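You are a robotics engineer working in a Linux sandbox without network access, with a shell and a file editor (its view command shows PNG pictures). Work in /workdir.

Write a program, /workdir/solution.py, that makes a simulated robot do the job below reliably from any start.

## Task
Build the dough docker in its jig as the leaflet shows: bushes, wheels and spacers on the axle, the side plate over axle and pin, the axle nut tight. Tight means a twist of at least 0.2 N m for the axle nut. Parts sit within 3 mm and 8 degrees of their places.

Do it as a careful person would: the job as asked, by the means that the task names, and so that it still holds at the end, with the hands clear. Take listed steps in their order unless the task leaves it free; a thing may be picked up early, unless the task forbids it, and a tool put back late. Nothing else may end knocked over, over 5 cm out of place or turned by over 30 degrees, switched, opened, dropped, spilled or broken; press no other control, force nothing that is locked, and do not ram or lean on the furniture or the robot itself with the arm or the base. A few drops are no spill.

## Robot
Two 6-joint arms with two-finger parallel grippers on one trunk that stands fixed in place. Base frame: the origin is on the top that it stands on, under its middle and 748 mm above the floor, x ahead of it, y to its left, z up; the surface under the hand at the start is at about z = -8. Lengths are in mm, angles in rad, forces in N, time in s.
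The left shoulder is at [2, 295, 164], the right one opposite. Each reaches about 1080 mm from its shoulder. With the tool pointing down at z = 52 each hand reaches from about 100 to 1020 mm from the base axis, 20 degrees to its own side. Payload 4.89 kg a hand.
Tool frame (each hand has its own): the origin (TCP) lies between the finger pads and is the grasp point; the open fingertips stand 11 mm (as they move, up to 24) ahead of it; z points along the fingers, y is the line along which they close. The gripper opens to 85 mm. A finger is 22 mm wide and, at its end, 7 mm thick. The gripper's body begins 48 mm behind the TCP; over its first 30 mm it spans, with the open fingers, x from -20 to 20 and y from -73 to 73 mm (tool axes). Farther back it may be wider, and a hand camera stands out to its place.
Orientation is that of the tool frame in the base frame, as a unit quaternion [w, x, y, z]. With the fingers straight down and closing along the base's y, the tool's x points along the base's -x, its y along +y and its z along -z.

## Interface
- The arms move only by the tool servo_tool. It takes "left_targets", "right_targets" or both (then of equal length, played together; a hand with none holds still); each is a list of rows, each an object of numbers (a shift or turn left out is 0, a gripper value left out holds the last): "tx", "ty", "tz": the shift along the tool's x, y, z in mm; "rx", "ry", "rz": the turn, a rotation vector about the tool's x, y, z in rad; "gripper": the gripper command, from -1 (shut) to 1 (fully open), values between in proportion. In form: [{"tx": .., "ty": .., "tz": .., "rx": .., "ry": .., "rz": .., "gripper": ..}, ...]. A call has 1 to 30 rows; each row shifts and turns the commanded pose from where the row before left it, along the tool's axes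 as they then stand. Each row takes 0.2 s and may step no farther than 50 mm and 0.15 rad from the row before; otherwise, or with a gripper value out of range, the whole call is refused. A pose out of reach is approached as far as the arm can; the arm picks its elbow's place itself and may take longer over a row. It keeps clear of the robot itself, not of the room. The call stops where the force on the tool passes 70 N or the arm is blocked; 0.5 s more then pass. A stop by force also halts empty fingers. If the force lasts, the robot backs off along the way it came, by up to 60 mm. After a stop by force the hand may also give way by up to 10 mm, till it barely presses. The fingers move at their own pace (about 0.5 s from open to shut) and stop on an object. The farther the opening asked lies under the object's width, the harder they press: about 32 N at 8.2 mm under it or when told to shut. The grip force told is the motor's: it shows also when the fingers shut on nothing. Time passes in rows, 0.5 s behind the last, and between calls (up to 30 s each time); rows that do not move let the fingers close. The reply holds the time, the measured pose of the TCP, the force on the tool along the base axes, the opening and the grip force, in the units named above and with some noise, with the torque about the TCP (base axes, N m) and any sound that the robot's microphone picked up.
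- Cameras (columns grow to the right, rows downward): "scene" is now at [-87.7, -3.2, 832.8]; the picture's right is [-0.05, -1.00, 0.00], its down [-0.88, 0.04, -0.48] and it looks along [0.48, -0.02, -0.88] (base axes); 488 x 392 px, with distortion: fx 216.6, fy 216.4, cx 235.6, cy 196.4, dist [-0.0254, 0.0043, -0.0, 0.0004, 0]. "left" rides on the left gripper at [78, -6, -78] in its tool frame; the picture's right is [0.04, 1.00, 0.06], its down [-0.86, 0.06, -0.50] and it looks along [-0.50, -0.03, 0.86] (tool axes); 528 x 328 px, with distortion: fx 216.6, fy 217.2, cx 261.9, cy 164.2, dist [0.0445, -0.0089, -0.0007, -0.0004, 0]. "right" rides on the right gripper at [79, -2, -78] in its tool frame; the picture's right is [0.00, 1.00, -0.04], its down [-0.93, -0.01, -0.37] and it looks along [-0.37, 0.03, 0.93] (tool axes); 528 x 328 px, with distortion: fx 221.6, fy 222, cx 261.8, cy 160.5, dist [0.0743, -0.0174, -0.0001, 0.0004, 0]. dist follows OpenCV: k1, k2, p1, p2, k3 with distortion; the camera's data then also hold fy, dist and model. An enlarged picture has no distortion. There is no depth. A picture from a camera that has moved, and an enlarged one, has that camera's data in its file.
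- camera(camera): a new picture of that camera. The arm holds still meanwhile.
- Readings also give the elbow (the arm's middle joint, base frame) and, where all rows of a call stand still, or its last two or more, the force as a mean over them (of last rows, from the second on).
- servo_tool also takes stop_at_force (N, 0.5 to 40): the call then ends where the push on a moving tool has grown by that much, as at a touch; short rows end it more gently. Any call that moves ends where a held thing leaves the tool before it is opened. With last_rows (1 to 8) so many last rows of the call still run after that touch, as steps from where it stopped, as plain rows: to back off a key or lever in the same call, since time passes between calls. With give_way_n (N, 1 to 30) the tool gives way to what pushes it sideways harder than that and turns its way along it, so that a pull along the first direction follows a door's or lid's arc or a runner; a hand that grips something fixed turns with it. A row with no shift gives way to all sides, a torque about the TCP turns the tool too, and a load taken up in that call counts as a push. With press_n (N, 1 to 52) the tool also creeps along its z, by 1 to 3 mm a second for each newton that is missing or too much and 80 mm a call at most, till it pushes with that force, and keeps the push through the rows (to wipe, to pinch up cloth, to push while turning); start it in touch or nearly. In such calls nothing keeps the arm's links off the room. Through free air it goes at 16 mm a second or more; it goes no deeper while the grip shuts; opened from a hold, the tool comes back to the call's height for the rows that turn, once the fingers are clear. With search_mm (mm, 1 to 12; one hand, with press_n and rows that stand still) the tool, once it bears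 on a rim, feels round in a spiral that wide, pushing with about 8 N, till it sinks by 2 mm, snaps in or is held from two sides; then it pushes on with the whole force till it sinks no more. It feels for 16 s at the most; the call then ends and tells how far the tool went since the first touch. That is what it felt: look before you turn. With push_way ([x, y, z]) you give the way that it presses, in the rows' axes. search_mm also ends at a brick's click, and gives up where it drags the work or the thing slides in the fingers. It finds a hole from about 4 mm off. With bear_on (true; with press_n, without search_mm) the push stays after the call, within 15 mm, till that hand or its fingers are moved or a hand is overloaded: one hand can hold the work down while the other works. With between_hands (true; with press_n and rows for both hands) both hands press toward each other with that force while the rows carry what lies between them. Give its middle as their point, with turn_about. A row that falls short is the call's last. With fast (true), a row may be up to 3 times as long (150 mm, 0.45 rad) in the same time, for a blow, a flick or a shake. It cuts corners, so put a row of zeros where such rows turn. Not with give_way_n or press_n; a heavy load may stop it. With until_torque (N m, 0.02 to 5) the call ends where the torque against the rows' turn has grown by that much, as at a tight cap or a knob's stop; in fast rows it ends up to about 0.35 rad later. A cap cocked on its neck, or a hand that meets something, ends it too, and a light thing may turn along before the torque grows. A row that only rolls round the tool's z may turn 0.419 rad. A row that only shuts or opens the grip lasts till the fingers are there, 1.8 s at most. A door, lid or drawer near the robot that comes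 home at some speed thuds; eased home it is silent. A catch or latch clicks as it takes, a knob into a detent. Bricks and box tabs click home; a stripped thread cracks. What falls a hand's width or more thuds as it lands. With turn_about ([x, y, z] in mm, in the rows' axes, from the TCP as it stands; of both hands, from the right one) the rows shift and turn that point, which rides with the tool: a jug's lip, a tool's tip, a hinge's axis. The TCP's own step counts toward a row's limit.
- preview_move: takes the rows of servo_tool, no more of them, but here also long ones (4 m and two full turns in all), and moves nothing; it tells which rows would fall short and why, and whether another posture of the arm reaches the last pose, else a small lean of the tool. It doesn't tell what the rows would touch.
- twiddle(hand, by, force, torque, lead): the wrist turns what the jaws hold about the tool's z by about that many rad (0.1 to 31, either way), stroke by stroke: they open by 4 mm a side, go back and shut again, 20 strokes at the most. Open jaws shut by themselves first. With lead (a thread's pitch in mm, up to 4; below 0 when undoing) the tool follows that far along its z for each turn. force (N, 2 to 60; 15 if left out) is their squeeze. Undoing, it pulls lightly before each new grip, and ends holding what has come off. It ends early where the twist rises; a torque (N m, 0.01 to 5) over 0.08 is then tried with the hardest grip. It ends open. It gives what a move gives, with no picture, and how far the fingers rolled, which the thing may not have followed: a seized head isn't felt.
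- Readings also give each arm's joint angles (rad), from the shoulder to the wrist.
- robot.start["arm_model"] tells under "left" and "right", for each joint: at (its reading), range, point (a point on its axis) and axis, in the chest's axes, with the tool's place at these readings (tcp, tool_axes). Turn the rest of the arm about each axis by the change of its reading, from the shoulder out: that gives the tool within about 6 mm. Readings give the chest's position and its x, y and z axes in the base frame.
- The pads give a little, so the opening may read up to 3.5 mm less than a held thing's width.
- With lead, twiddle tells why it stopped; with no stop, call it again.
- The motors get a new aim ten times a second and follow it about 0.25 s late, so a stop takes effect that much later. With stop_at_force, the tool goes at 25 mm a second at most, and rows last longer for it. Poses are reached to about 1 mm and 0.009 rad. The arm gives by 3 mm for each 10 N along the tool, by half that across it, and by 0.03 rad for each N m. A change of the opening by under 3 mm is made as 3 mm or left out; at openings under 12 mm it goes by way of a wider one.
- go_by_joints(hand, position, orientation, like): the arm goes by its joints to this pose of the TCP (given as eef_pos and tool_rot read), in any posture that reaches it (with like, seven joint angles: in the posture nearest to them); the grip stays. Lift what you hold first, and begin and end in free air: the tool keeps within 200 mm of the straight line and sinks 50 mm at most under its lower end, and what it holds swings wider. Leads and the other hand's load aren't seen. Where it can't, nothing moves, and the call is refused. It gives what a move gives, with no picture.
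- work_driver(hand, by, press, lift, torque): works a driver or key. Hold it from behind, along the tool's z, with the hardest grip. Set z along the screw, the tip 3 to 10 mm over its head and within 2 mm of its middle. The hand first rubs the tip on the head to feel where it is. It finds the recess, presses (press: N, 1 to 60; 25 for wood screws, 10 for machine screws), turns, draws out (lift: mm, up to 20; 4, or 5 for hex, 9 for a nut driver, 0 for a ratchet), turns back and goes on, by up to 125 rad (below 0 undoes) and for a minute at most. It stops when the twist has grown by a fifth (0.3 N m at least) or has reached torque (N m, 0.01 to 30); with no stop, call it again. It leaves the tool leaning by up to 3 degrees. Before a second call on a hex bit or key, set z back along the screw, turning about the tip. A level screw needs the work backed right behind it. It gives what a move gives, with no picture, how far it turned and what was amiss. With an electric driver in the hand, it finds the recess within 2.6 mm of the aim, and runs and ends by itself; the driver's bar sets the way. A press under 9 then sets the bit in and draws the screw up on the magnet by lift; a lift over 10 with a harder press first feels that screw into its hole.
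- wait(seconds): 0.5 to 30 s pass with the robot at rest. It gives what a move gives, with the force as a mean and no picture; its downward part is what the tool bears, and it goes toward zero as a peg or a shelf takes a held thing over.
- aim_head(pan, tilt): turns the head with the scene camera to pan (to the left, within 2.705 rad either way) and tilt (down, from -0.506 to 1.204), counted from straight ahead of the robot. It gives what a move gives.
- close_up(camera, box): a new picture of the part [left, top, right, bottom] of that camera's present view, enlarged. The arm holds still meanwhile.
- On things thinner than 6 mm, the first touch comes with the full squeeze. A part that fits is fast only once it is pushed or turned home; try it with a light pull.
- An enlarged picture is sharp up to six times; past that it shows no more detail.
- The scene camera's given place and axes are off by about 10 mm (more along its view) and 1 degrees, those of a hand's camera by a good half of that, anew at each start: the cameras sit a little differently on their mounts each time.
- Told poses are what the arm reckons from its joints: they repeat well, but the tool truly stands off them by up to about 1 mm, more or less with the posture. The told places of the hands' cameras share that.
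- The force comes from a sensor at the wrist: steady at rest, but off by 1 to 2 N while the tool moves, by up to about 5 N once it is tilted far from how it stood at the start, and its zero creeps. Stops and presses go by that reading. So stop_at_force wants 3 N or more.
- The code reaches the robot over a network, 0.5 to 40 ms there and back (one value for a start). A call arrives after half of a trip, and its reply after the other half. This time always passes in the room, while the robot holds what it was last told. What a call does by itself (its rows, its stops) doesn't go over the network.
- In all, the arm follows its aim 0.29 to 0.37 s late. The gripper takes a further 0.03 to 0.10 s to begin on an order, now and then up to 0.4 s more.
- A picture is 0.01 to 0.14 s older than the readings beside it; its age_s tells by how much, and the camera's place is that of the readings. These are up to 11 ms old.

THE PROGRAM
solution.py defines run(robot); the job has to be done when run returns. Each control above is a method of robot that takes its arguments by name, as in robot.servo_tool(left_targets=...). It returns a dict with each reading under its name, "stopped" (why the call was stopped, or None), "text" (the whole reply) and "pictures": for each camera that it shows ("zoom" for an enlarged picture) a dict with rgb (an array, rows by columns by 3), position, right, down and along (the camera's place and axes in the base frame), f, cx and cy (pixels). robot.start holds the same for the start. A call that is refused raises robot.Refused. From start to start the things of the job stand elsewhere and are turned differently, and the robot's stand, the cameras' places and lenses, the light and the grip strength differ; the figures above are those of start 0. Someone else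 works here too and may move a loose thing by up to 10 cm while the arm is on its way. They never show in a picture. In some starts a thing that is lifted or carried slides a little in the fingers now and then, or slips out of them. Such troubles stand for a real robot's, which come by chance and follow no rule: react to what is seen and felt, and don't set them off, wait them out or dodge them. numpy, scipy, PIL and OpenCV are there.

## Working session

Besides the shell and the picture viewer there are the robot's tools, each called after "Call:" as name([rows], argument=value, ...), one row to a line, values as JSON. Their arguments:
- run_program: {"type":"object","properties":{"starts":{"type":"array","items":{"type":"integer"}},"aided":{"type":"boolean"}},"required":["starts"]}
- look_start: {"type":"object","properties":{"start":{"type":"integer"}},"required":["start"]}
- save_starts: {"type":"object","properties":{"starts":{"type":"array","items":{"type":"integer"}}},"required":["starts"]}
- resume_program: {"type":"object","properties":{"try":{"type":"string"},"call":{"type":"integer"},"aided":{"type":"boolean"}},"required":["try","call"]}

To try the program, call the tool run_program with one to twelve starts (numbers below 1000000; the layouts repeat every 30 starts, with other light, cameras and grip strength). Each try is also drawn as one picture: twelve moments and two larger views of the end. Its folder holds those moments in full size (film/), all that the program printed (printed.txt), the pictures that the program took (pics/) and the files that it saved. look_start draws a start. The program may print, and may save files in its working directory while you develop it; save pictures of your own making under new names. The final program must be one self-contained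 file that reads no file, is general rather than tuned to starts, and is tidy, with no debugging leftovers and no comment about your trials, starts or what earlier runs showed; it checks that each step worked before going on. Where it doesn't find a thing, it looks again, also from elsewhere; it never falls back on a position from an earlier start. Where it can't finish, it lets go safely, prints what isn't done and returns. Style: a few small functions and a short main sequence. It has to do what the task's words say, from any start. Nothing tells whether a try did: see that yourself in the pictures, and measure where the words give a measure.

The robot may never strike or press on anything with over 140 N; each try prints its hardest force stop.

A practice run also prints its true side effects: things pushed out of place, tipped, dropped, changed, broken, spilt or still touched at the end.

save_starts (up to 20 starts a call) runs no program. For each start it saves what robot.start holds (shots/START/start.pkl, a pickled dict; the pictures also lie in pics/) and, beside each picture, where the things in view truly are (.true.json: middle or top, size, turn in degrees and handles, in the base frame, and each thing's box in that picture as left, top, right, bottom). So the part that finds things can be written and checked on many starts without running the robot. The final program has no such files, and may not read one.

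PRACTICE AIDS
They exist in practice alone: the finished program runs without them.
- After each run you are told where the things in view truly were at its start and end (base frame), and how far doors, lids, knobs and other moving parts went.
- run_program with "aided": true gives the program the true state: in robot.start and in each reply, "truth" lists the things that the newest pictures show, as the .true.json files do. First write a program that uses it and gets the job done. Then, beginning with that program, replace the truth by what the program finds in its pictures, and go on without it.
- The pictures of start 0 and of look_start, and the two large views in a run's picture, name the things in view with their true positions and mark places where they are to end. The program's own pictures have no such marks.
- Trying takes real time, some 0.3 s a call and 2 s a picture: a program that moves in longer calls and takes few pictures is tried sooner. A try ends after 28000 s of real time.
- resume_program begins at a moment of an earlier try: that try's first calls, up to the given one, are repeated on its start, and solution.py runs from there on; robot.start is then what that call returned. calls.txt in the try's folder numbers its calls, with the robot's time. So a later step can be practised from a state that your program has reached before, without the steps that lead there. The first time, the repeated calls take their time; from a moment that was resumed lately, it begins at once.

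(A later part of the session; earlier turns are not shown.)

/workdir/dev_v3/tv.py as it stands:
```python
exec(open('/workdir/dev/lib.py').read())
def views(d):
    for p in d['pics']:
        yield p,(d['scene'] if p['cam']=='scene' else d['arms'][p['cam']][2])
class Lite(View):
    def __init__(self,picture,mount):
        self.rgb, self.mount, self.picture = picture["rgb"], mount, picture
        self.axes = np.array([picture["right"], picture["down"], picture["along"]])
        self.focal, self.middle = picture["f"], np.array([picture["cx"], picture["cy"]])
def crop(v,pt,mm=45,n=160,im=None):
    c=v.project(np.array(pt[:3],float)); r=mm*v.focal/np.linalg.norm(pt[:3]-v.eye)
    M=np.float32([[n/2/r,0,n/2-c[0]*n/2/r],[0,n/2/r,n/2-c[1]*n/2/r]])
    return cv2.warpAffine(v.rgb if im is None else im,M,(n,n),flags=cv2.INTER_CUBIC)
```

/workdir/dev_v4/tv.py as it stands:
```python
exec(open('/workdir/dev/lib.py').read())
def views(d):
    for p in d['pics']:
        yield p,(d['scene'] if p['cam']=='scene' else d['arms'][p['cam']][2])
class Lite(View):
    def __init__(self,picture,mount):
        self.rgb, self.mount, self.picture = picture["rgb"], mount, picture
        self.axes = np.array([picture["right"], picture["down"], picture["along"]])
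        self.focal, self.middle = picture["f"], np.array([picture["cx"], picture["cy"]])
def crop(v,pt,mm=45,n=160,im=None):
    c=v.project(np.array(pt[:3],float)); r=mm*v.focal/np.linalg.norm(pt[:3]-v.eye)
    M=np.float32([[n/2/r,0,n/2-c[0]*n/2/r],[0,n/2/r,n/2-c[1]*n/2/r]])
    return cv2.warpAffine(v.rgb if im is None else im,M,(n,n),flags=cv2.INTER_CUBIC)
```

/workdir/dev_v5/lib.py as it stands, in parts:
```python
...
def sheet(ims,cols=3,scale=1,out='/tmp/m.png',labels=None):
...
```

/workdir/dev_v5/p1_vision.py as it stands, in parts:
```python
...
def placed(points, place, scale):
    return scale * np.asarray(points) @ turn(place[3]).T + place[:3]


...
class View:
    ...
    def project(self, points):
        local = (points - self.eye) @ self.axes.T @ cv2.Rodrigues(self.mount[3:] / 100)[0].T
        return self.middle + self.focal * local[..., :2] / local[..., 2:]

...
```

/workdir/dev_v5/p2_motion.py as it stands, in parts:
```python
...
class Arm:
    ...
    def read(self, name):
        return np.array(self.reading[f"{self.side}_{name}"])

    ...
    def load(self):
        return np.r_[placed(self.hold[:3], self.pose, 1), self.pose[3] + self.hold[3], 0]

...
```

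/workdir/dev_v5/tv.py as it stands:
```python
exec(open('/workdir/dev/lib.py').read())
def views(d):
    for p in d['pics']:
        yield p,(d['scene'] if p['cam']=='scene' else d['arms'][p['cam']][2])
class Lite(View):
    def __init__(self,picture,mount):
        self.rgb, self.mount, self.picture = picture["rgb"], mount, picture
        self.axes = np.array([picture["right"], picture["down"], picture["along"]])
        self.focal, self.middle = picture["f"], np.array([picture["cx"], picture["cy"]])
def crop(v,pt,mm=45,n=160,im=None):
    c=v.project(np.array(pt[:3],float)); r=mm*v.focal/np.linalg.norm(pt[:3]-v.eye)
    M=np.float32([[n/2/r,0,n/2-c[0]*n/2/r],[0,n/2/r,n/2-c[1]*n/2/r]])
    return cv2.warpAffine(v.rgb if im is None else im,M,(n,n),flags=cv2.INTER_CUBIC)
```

Call:
run_program(starts=[19,22,27,46,47,50,53,57])

```text
start 19: the program ran to its end; ended at 994 s after 569 calls; force stops 0; side effects: none; picture: runs/032_start19/film.png
truly, at the start (base frame, mm): end bush middle [334.0, 65.0, 2.0], turned 142.0 degrees; pin wheel middle [329.0, -293.0, 4.0], turned 1.0 degrees; spacer ring middle [388.0, -234.0, 2.0], turned -13.0 degrees; pin wheel middle [344.0, -132.0, 4.0], turned -136.0 degrees; spacer ring middle [252.0, 33.0, 2.0], turned -141.0 degrees; pin wheel middle [392.0, 199.0, 4.0], turned 9.0 degrees; spacer ring middle [166.0, -69.0, 2.0], turned 113.0 degrees; pin wheel middle [463.0, 97.0, 4.0], turned -76.0 degrees; spacer ring middle [495.0, -155.0, 2.0], turned -53.0 degrees; pin wheel middle [215.0, 245.0, 4.0], turned -130.0 degrees; end bush middle [535.0, -255.0, 2.0], turned -37.0 degrees; side plate middle [286.0, 153.0, 0.0], turned 3.0 degrees; axle nut middle [253.0, -189.0, 4.0], turned -26.0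 degrees; leaflet middle [628.0, 117.0, 124.0], turned -84.0 degrees; docker frame middle [353.0, -17.0, 84.0], turned -79.0 degrees
truly, at the end (base frame, mm): end bush middle [272.0, -33.0, 135.0], turned -152.0 degrees; pin wheel middle [272.0, -33.0, 78.0], turned 2.0 degrees; pin wheel middle [272.0, -33.0, 101.0], turned -123.0 degrees; pin wheel middle [272.0, -33.0, 33.0], turned -2.0 degrees; pin wheel middle [272.0, -33.0, 56.0], turned -52.0 degrees; spacer ring middle [272.0, -33.0, 67.0], turned -40.0 degrees; pin wheel middle [272.0, -33.0, 124.0], turned -140.0 degrees; end bush middle [272.0, -33.0, 22.0], turned -25.0 degrees; side plate middle [296.0, -28.0, 144.0], turned 11.0 degrees; axle nut middle [272.0, -33.0, 153.0], turned 124.0 degrees; leaflet middle [628.0, 117.0, 124.0], turned -84.0 degrees
The right hand is left out: the pictures of the jig do not agree.
step 4: the wheel has slid in the fingers
step 10: the wheel has slid in the fingers
real 1686 s, 569 calls, 158 pics

start 22: the program ran to its end; ended at 1327 s after 567 calls; force stops 0; side effects: none; picture: runs/032_start22/film.png
truly, at the start (base frame, mm): end bush middle [323.0, -138.0, 2.0], turned 179.0 degrees; pin wheel middle [200.0, -67.0, 3.0], turned 40.0 degrees; spacer ring middle [233.0, 311.0, 2.0], turned 104.0 degrees; pin wheel middle [410.0, 266.0, 3.0], turned -11.0 degrees; spacer ring middle [254.0, -280.0, 2.0], turned 70.0 degrees; pin wheel middle [524.0, 181.0, 3.0], turned -93.0 degrees; pin wheel middle [305.0, 244.0, 3.0], turned -103.0 degrees; spacer ring middle [367.0, 171.0, 2.0], turned 19.0 degrees; pin wheel middle [331.0, -34.0, 3.0], turned -75.0 degrees; side plate middle [396.0, -174.0, -1.0], turned 41.0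 degrees; axle nut middle [451.0, -100.0, 4.0], turned 166.0 degrees; docker frame middle [371.0, 58.0, 82.0], turned -101.0 degrees; leaflet middle [654.0, -24.0, 127.0], turned -100.0 degrees
truly, at the end (base frame, mm): pin wheel middle [292.0, 74.0, 98.0], turned 34.0 degrees; pin wheel middle [291.0, 75.0, 32.0], turned -20.0 degrees; pin wheel middle [291.0, 74.0, 76.0], turned -128.0 degrees; pin wheel middle [291.0, 74.0, 54.0], turned -109.0 degrees; pin wheel middle [291.0, 74.0, 121.0], turned 160.0 degrees; end bush middle [291.0, 74.0, 132.0], turned -105.0 degrees; side plate middle [314.0, 70.0, 141.0], turned -11.0 degrees; axle nut middle [291.0, 75.0, 150.0], turned 149.0 degrees
step 1: the fingers missed the bush
real 3107 s, 567 calls, 162 pics

start 27: the program ran to its end; ended at 1021 s after 533 calls; force stops 0; side effects: none; picture: runs/032_start27/film.png
truly, at the start (base frame, mm): 
truly, at the end (base frame, mm): end bush middle [199.0, -92.0, 125.0], turned -37.0 degrees; pin wheel middle [199.0, -93.0, 47.0], turned 174.0 degrees; pin wheel middle [198.0, -93.0, 25.0], turned 157.0 degrees; pin wheel middle [199.0, -92.0, 114.0], turned 48.0 degrees; pin wheel middle [199.0, -93.0, 69.0], turned -166.0 degrees; pin wheel middle [199.0, -93.0, 91.0], turned -149.0 degrees; side plate middle [223.0, -99.0, 134.0], turned 166.0 degrees; axle nut middle [199.0, -93.0, 143.0], turned 86.0 degrees; leaflet middle [558.0, -160.0, 123.0], turned -105.0 degrees
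real 1647 s, 533 calls, 144 pics

start 46: the program ran to its end; ended at 1301 s after 619 calls; force stops 0; side effects: none; picture: runs/032_start46/film.png
truly, at the start (base frame, mm): end bush middle [535.0, -208.0, -2.0], turned -154.0 degrees; pin wheel middle [424.0, -166.0, 0.0], turned 155.0 degrees; spacer ring middle [298.0, -254.0, -2.0], turned 98.0 degrees; pin wheel middle [323.0, 183.0, 0.0], turned 26.0 degrees; spacer ring middle [174.0, -116.0, -2.0], turned 106.0 degrees; pin wheel middle [257.0, 320.0, 0.0], turned -172.0 degrees; spacer ring middle [178.0, 84.0, -2.0], turned 160.0 degrees; pin wheel middle [167.0, -3.0, 0.0], turned -1.0 degrees; spacer ring middle [306.0, -17.0, -2.0], turned 150.0 degrees; pin wheel middle [228.0, 165.0, 0.0], turned -120.0 degrees; end bush middle [505.0, -132.0, -2.0], turned -74.0 degrees; side plate middle [269.0, 319.0, 9.0], turned 131.0 degrees; docker frame middle [356.0, 72.0, 82.0], turned -77.0 degrees; wooden rest middle [444.0, -30.0, 0.0], turned -63.0 degrees; leaflet middle [578.0, 149.0, 126.0], turned -78.0 degrees
truly, at the end (base frame, mm): pin wheel middle [274.0, 54.0, 76.0], turned 148.0 degrees; pin wheel middle [274.0, 54.0, 30.0], turned 42.0 degrees; pin wheel middle [273.0, 54.0, 123.0], turned 111.0 degrees; pin wheel middle [274.0, 54.0, 100.0], turned -14.0 degrees; pin wheel middle [273.0, 54.0, 53.0], turned -85.0 degrees; end bush middle [273.0, 53.0, 135.0], turned -62.0 degrees; side plate middle [298.0, 60.0, 144.0], turned -167.0 degrees; axle nut middle [274.0, 54.0, 153.0], turned 32.0 degrees; leaflet middle [578.0, 149.0, 126.0], turned -78.0 degrees
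real 2347 s, 619 calls, 232 pics

start 47: the program ran to its end; ended at 1427 s after 756 calls; force stops 0; side effects: none; picture: runs/032_start47/film.png
truly, at the start (base frame, mm): 
truly, at the end (base frame, mm): end bush middle [172.0, -54.0, 21.0], turned 129.0 degrees; pin wheel middle [173.0, -55.0, 79.0], turned -90.0 degrees; pin wheel middle [172.0, -55.0, 33.0], turned 60.0 degrees; pin wheel middle [172.0, -55.0, 126.0], turned 50.0 degrees; spacer ring middle [172.0, -54.0, 44.0], turned -151.0 degrees; pin wheel middle [172.0, -55.0, 56.0], turned 134.0 degrees; pin wheel middle [172.0, -55.0, 102.0], turned -40.0 degrees; end bush middle [173.0, -55.0, 137.0], turned 49.0 degrees; side plate middle [197.0, -60.0, 146.0], turned -13.0 degrees; axle nut middle [172.0, -55.0, 156.0], turned -147.0 degrees; leaflet middle [524.0, -129.0, 131.0], turned -105.0 degrees
step 2: the wheel slipped out of the fingers
step 6: the wheel has slid in the fingers
step 13: the nut slipped out of the fingers
real 2257 s, 756 calls, 222 pics

start 50: the program ran to its end; ended at 1280 s after 660 calls; force stops 0; side effects: none; picture: runs/032_start50/film.png
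truly, at the start (base frame, mm): pin wheel middle [312.0, 407.0, 1.0], turned 107.0 degrees; spacer ring middle [177.0, 121.0, -1.0], turned -99.0 degrees; pin wheel middle [129.0, 80.0, 1.0], turned 34.0 degrees; spacer ring middle [373.0, -71.0, -1.0], turned 94.0 degrees; pin wheel middle [292.0, 119.0, 1.0], turned 131.0 degrees; spacer ring middle [496.0, -289.0, -1.0], turned 124.0 degrees; pin wheel middle [432.0, 154.0, 1.0], turned 137.0 degrees; spacer ring middle [244.0, -282.0, -1.0], turned 124.0 degrees; pin wheel middle [638.0, -200.0, 1.0], turned 35.0 degrees; side plate middle [274.0, 245.0, 7.0], turned 96.0 degrees; axle nut middle [271.0, -126.0, 2.0], turned -13.0 degrees; leaflet middle [629.0, 90.0, 129.0], turned -84.0 degrees; docker frame middle [365.0, 13.0, 84.0], turned -80.0 degrees; wooden rest middle [464.0, -185.0, 1.0], turned -49.0 degrees
truly, at the end (base frame, mm): end bush middle [281.0, -2.0, 136.0], turned 131.0 degrees; pin wheel middle [281.0, -1.0, 125.0], turned 108.0 degrees; pin wheel middle [282.0, -1.0, 78.0], turned 37.0 degrees; pin wheel middle [281.0, -1.0, 55.0], turned 164.0 degrees; spacer ring middle [281.0, -1.0, 43.0], turned 133.0 degrees; pin wheel middle [282.0, -2.0, 101.0], turned -89.0 degrees; side plate middle [306.0, 2.0, 145.0], turned -170.0 degrees; axle nut middle [282.0, -2.0, 155.0], turned -82.0 degrees
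step 6: the wheel has slid in the fingers
step 7: the spacer slipped out of the fingers
real 2271 s, 660 calls, 256 pics

start 53: the program ran to its end; ended at 2046 s after 904 calls; force stops 0; side effects: none; picture: runs/032_start53/film.png
truly, at the start (base frame, mm): pin wheel middle [376.0, 257.0, 2.0], turned -8.0 degrees; spacer ring middle [468.0, -147.0, 0.0], turned 49.0 degrees; pin wheel middle [125.0, 25.0, 2.0], turned -158.0 degrees; spacer ring middle [349.0, -188.0, 0.0], turned 54.0 degrees; pin wheel middle [271.0, -76.0, 2.0], turned 89.0 degrees; spacer ring middle [362.0, -282.0, 0.0], turned 157.0 degrees; pin wheel middle [168.0, -273.0, 2.0], turned -137.0 degrees; spacer ring middle [295.0, 131.0, 0.0], turned -2.0 degrees; pin wheel middle [216.0, 324.0, 2.0], turned -38.0 degrees; end bush middle [434.0, -233.0, 0.0], turned -58.0 degrees; side plate middle [140.0, 5.0, 8.0], turned -94.0 degrees; axle nut middle [407.0, 167.0, 2.0], turned -109.0 degrees; leaflet middle [615.0, 21.0, 138.0], turned -88.0 degrees; docker frame middle [358.0, 32.0, 85.0], turned -89.0 degrees; wooden rest middle [389.0, -80.0, 1.0], turned -108.0 degrees
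truly, at the end (base frame, mm): pin wheel middle [273.0, 31.0, 32.0], turned -6.0 degrees; spacer ring middle [273.0, 31.0, 90.0], turned 45.0 degrees; pin wheel middle [273.0, 31.0, 126.0], turned 138.0 degrees; pin wheel middle [272.0, 31.0, 55.0], turned 46.0 degrees; pin wheel middle [273.0, 31.0, 102.0], turned -133.0 degrees; pin wheel middle [273.0, 31.0, 79.0], turned -43.0 degrees; end bush middle [273.0, 31.0, 137.0], turned -47.0 degrees; side plate middle [298.0, 32.0, 146.0], turned 1.0 degrees; axle nut middle [273.0, 31.0, 156.0], turned 160.0 degrees
step 3: the fingers missed the spacer
step 4: the wheel has slid in the fingers
step 10: the wheel is not where it was seen
real 3408 s, 904 calls, 419 pics

start 57: the program ran to its end; ended at 1057 s after 540 calls; force stops 0; side effects: none; picture: runs/032_start57/film.png
truly, at the start (base frame, mm): 
truly, at the end (base frame, mm): end bush middle [199.0, -93.0, 125.0], turned -15.0 degrees; pin wheel middle [199.0, -93.0, 47.0], turned 174.0 degrees; pin wheel middle [199.0, -93.0, 25.0], turned 157.0 degrees; pin wheel middle [199.0, -93.0, 114.0], turned 50.0 degrees; pin wheel middle [199.0, -93.0, 69.0], turned -162.0 degrees; pin wheel middle [200.0, -93.0, 91.0], turned 32.0 degrees; side plate middle [222.0, -98.0, 134.0], turned 166.0 degrees; axle nut middle [199.0, -93.0, 143.0], turned 81.0 degrees; leaflet middle [558.0, -160.0, 123.0], turned -105.0 degrees
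step 10: the fingers missed the wheel
real 1839 s, 540 calls, 158 pics
```

```bash
cd /workdir; for r in 22 53 57; do echo == $r; grep -v preview runs/032_start$r/log.txt | grep -B7 -A14 "fingers missed" | grep -v "^[<>] \(locate\|find_rider\)" | awk '/fingers missed/{s=1} !s||/SURVEY|SIGHT|approach/' | cut -c1-200; done; echo; for r in 22 27 57; do grep -A5 "> take (([a-z]*,plate" runs/032_start$r/log.txt | cut -c1-150; done
```

```text
== 22
> take ((left,bush,[223.6 184.4 -2.8 0.00 0.00],[223.6 184.4 22.5 0.00 0.00],16.9,30.9,True,0.0,0.0))
   89 servo l t130 1  [223.6, 184.2, 84.6] F [0.0, 0.1, -0.3] gap 31.3 0.1  
   90 servo l t135 20 {'stop_at_force': 6} [224.0, 183.9, 26.2] F [0.3, -0.1, -0.2] gap 31.3 0.1  
   91 servo l t136 4 {'stop_at_force': 4} [223.8, 185.0, 23.0] F [-0.5, -0.4, -0.4] gap 31.3 0.1  
   92 servo l t138 1  [223.8, 185.0, 22.9] F [-0.1, 0.1, -0.4] gap 11.1 0.0  
   93 servo l t139 1  [223.8, 185.0, 22.9] F [-0.8, 0.1, -0.4] gap 31.3 0.1  
SURVEY bush 12 ((bush,[322.8 -139.2 -2.3 0.00 0.00]),(bush,[238.4 273.5 -2.3 0.00 0.00]),(plate,[395.2 -174.8 -2.3 0.72 0.00]),(spacer,[254.0 -281.5 -2.3 0.00 0.00]),(spacer,[309.4 -240.7 -2.3 0.00 0.
> approach (((bush,[322.8 -139.2 -2.3 0.00 0.00]),(bush,[238.4 273.5 -2.3 0.00 0.00])))
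  SIGHT 115 bush [322.8 -139.2 -2.3 0.00 0.00] -> [0.4 0.6 0.0 0.00 0.00] ev 1.09 
  SIGHT 118 bush [322.8 -139.2 -2.3 0.00 0.00] -> [0.4 0.5 0.0 0.00 0.00] ev 1.04 
< approach (right,bush,[323.2 -138.6 -2.3 0.00 0.00],[323.2 -138.6 23.0 0.31 0.00],16.9,30.9,True,0.0,0.0) cpu 5.7
== 53
> take ((right,spacer,[362.5 -282.0 -4.8 0.00 0.00],[362.5 -282.0 20.5 0.00 0.00],23.2,37.2,True,0.0,0.0))
   138 servo r t204 1  [362.8, -282.0, 81.9] F [0.4, 0.1, 0.3] gap 37.2 0.1  
   139 servo r t209 19 {'stop_at_force': 6} [362.7, -282.3, 25.3] F [0.7, -0.1, 0.5] gap 37.2 0.1  
   140 servo r t211 5 {'stop_at_force': 4} [362.7, -282.2, 20.5] F [0.9, -0.2, 0.2] gap 37.2 0.1  
   141 servo r t212 1  [362.7, -282.3, 20.5] F [1.0, -0.4, 0.1] gap 17.2 0.1  
   142 servo r t213 1  [362.8, -282.2, 20.4] F [1.0, -0.2, 0.1] gap 37.2 0.1  
SURVEY spacer 8 ((spacer,[348.3 -185.6 -4.8 0.00 0.00]),(spacer,[386.1 -225.2 -4.8 0.00 0.00]),(spacer,[295.3 130.8 -4.8 0.00 0.00]),(spacer,[465.3 -144.2 -4.8 0.00 0.00]),(plate,[144.7 5.7 -4.8 1.49 
> approach (((spacer,[348.3 -185.6 -4.8 0.00 0.00]),(spacer,[386.1 -225.2 -4.8 0.00 0.00]),(spacer,[295.3 130.8 -4.8 0.00 0.00]),(spacer,[465.3 -144.2 -4.8 0.00 0.00])))
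  SIGHT 164 spacer [386.1 -225.2 -4.8 0.00 0.00] -> [1.3 -3.1 0.0 0.00 0.00] ev 1.11 
  SIGHT 167 spacer [386.1 -225.2 -4.8 0.00 0.00] -> [1.4 -3.4 0.0 0.00 0.00] ev 1.10 
< approach (right,spacer,[387.3 -228.3 -4.8 0.00 0.00],[387.3 -228.3 20.5 -0.31 0.00],23.2,37.2,True,0.0,0.0) cpu 8.0
== 57
> take ((right,wheel,[246.1 -431.2 -9.2 0.06 0.00],[250.0 -431.0 15.5 0.06 0.30],48.9,62.9,False,0.3,0.0))
   369 servo r t578 1  [268.4, -429.2, 77.8] F [0.6, 1.7, -0.2] gap 63.2 0.2  
   370 servo r t583 20 {'stop_at_force': 6} [251.1, -430.2, 20.2] F [0.7, 1.3, -0.5] gap 63.2 0.0  
   371 servo r t585 5 {'stop_at_force': 4} [250.4, -431.1, 16.0] F [0.6, 1.3, -0.1] gap 63.2 0.0  
   372 servo r t586 1  [249.4, -431.1, 15.9] F [0.9, 1.1, -0.1] gap 36.1 0.1  
   373 servo r t587 1  [249.4, -431.1, 15.9] F [1.1, 1.3, -0.3] gap 63.2 0.0  
SURVEY wheel 4 ((wheel,[324.2 -429.6 -9.2 0.02 0.00]),(plate,[91.0 -263.6 -9.2 0.33 0.00]),(bush,[211.3 -248.0 -9.2 0.00 0.00]),(nut,[154.4 19.9 -9.2 0.00 0.00])) wood 640 cpu 61
> approach (((wheel,[324.2 -429.6 -9.2 0.02 0.00])))
  SIGHT 395 wheel [324.2 -429.6 -10.5 0.02 0.00] -> [-2.7 -2.4 0.0 0.01 0.00] ev 1.00 
  SIGHT 398 wheel [324.2 -429.6 -10.5 0.02 0.00] -> [-2.4 -1.8 0.0 0.01 0.00] ev 1.02 
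< approach (left,wheel,[321.5 -432.0 -10.5 0.01 0.00],[321.5 -432.0 11.9 0.01 0.00],49.0,63.0,True,0.0,0.0) cpu 6.5

> take ((right,plate,[395.5 -174.0 -2.3 0.72 0.00],[395.5 -174.0 14.4 -0.85 0.00],72.6,85,False,0,0.0))
   485 servo r t748 1  [396.0, -173.4, 76.5] F [0.0, 0.1, 1.0] gap 85.3 0.1  
   486 servo r t753 20 {'stop_at_force': 6} [396.3, -173.1, 18.6] F [0.3, 0.4, 1.3] gap 85.3 0.1  
   487 servo r t756 13 {'stop_at_force': 4} [394.9, -174.2, 8.0] F [0.0, 0.4, 1.8] gap 85.3 0.8 stopped in row 13 (right hand): the force on the tool 
   488 servo r t757 1  [395.3, -174.2, 13.2] F [-0.2, 0.0, 0.5] gap 85.3 0.1  
   489 servo r t758 1  [395.1, -174.2, 13.4] F [-0.4, 0.0, 1.8] gap 72.5 22.3  
--
> take ((right,plate,[290.7 -210.4 -2.3 0.72 0.00],[290.7 -210.4 22.9 0.72 0.00],24.4,38.4,True,0.0,0.0))
   504 servo r t782 1  [290.7, -210.1, 84.3] F [0.2, 0.2, 0.9] gap 38.9 0.0  
   505 servo r t786 19 {'stop_at_force': 6} [291.1, -209.9, 27.6] F [-0.1, 0.4, 1.1] gap 38.9 0.0  
   506 servo r t789 10 {'stop_at_force': 4} [290.6, -210.3, 19.7] F [0.0, -0.1, 1.7] gap 38.9 0.1 stopped in row 10 (right hand): the force on the too
   507 servo r t790 1  [290.7, -210.4, 21.9] F [0.0, 0.3, 0.6] gap 38.9 0.1  
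   508 servo r t792 1  [290.7, -210.4, 21.9] F [-0.4, 0.0, 0.7] gap 23.9 21.4  
> take ((right,plate,[88.5 -262.8 -8.7 0.33 0.00],[87.3 -259.3 11.5 -1.24 -0.55],72.3,85,False,-0.6,0.0))
   468 servo r t748 1  [76.9, -227.2, 73.6] F [1.0, 0.6, 0.6] gap 85.3 0.0  
   469 servo r t753 22 {'stop_at_force': 6} [85.8, -255.1, 16.8] F [1.4, -0.2, -0.2] gap 85.3 0.1  
   470 servo r t756 15 {'stop_at_force': 4} [87.6, -258.6, 5.2] F [1.5, -1.3, 3.3] gap 85.3 0.3  
   471 servo r t757 1  [87.2, -259.6, 9.3] F [0.7, -0.4, -0.7] gap 85.3 0.0  
   472 servo r t758 1  [87.2, -259.5, 9.7] F [0.7, -0.6, 0.5] gap 72.4 43.8  
--
> take ((left,plate,[260.1 59.5 -10.4 0.08 0.00],[260.1 59.5 14.8 0.08 0.00],24.3,38.3,True,0.0,0.0))
   489 servo l t792 1  [259.8, 59.8, 77.2] F [-0.5, 0.0, 0.0] gap 38.5 0.1  
   490 servo l t796 20 {'stop_at_force': 6} [260.5, 59.4, 19.3] F [-0.3, 0.1, 0.1] gap 38.5 0.0  
   491 servo l t799 10 {'stop_at_force': 4} [260.6, 59.7, 12.9] F [-0.6, 0.2, 0.5] gap 38.5 0.1 stopped in row 10 (left hand): the force on the tool c
   492 servo l t800 1  [260.8, 59.7, 14.8] F [-0.9, -0.2, 0.3] gap 38.5 0.0  
   493 servo l t802 1  [260.8, 59.7, 14.8] F [-0.9, -0.1, 0.5] gap 24.1 25.5  
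> take ((right,plate,[88.1 -263.2 -9.2 0.34 0.00],[86.9 -259.6 11.1 -1.23 -0.55],71.9,85,False,-0.6,0.0))
   473 servo r t780 1  [76.3, -226.5, 72.9] F [2.7, -2.3, 1.1] gap 85.1 0.2  
   474 servo r t785 22 {'stop_at_force': 6} [86.9, -257.5, 15.2] F [2.5, -1.8, 0.5] gap 85.1 0.0  
   475 servo r t788 13 {'stop_at_force': 4} [85.8, -258.8, 5.3] F [2.9, -1.6, 1.4] gap 85.1 0.1 stopped in row 13 (right hand): the force on the tool 
   476 servo r t789 1  [85.9, -259.3, 11.0] F [2.4, -1.7, 0.6] gap 85.1 0.1  
   477 servo r t790 1  [85.8, -259.1, 11.5] F [1.4, -1.0, 3.1] gap 72.5 41.5  
--
> take ((left,plate,[259.0 57.5 -10.5 0.06 0.00],[259.0 57.5 14.7 0.06 0.00],24.2,38.2,True,0.0,0.0))
   495 servo l t826 1  [259.1, 57.6, 76.6] F [0.0, 0.4, 0.9] gap 38.0 0.0  
   496 servo l t831 19 {'stop_at_force': 6} [259.1, 57.3, 19.8] F [-0.3, -0.3, 0.7] gap 38.0 0.0  
   497 servo l t833 11 {'stop_at_force': 4} [259.5, 57.2, 12.5] F [0.1, 0.2, 1.2] gap 38.0 0.2 stopped in row 11 (left hand): the force on the tool ch
   498 servo l t834 1  [259.4, 57.2, 14.6] F [0.5, 0.4, 0.1] gap 38.0 0.2  
   499 servo l t835 1  [259.4, 57.3, 14.8] F [-0.4, 0.0, 0.6] gap 23.9 32.6  
```

View /workdir/runs/032_start19/film.png

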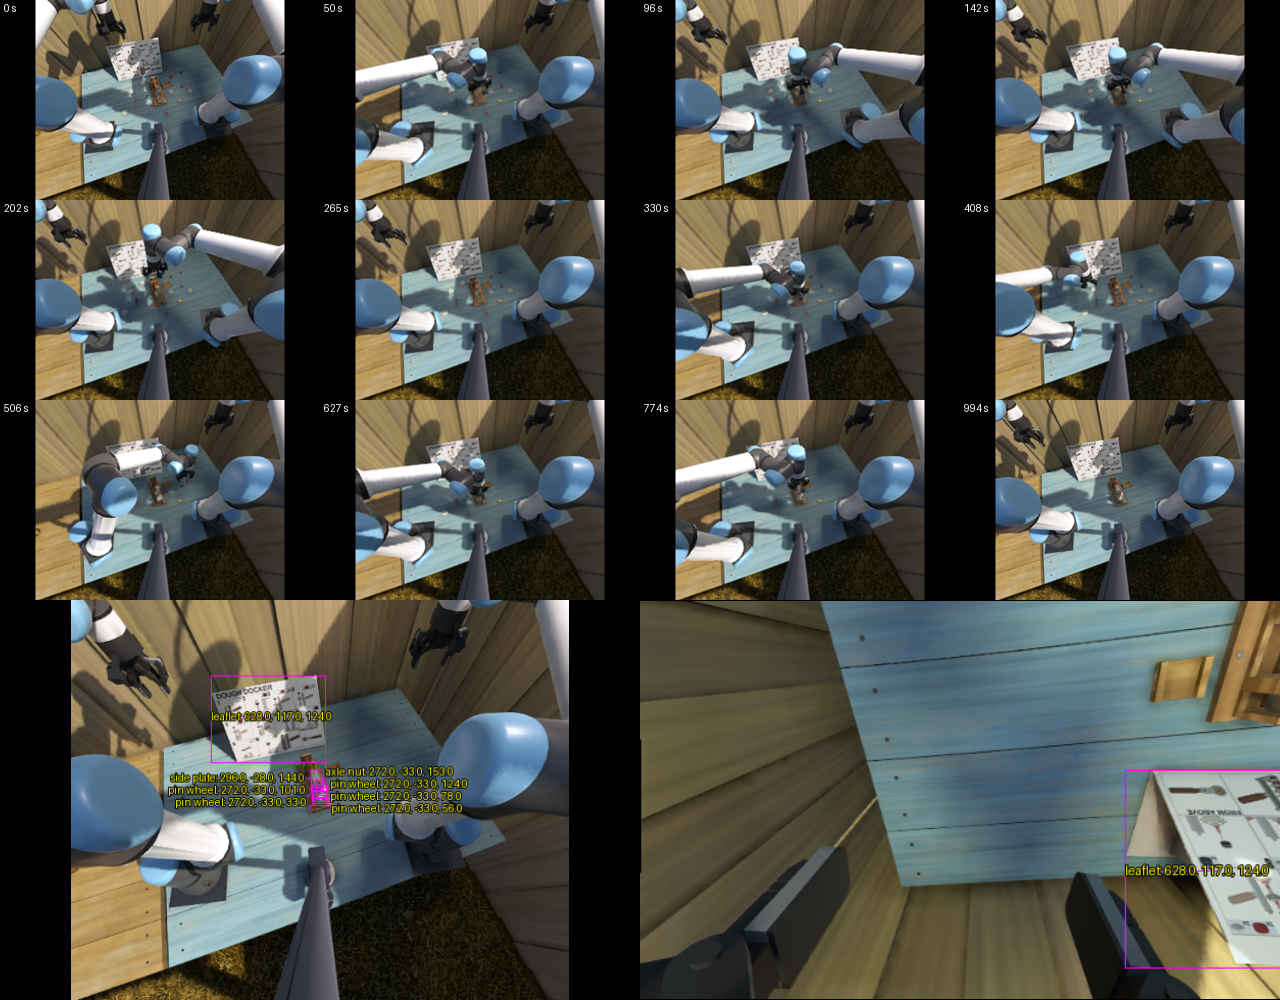

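```bash
cd /workdir; cat dev/x_leaf.py; cat > dev/leafs.py <<'E'
exec(open('/workdir/dev/tv.py').read())
seen={};
for f in sorted(glob.glob('/workdir/runs/0[23]*/dbg.pkl')):
    n=int(f.split('start')[1].split('/')[0])
    if n in seen: continue
    d=pickle.load(open(f,'rb'))
    if not d['sights']: continue
    place,sc=d['fix']['leaflet']; C=placed([(58,212,267),(58,-212,267),(-97,-212,3),(-97,212,3)],place,sc)
    P=[p for p in d['pics'] if p['cam']=='scene']; k=[p['call'] for p in d['pics'] if p['cam']=='right'][0]
    p=[p for p in P if p['call']>k][1]; v=Lite(p,d['scene'])
    W,H=210,150
    M=cv2.getPerspectiveTransform(np.float32(v.project(C)),np.float32([[0,0],[W,0],[W,H],[0,H]]))
    im=cv2.warpPerspective(v.rgb,M,(W,H),flags=cv2.INTER_CUBIC).astype(float)
    bg=cv2.GaussianBlur(cv2.dilate(im,np.ones((11,11))),(0,0),3)
    seen[n]=np.clip(im/bg*255,0,255)
K=sorted(seen); sheet([seen[k] for k in K],7,1,labels=K); print(len(K))
E
python3 dev/leafs.py
```

```text
def EXTRA(b):
    pl,sc=b.fixtures['leaflet']; arm=b.arms['right']
    pose=np.r_[placed([-200,-110,190],pl,sc),pl[3],-0.3]
    b.reach(arm,pose)
    for y,z in ((-150,45),(-50,50),(-50,125),(-50,195),(-150,195),(150,125),(50,125)):
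        arm.camera.look(placed([-97+z/1.7,y,z],pl,sc),30)
46/workdir/dev/leafs.py:15: RuntimeWarning: invalid value encountered in divide
  seen[n]=np.clip(im/bg*255,0,255)
<string>:12: RuntimeWarning: invalid value encountered in cast
```

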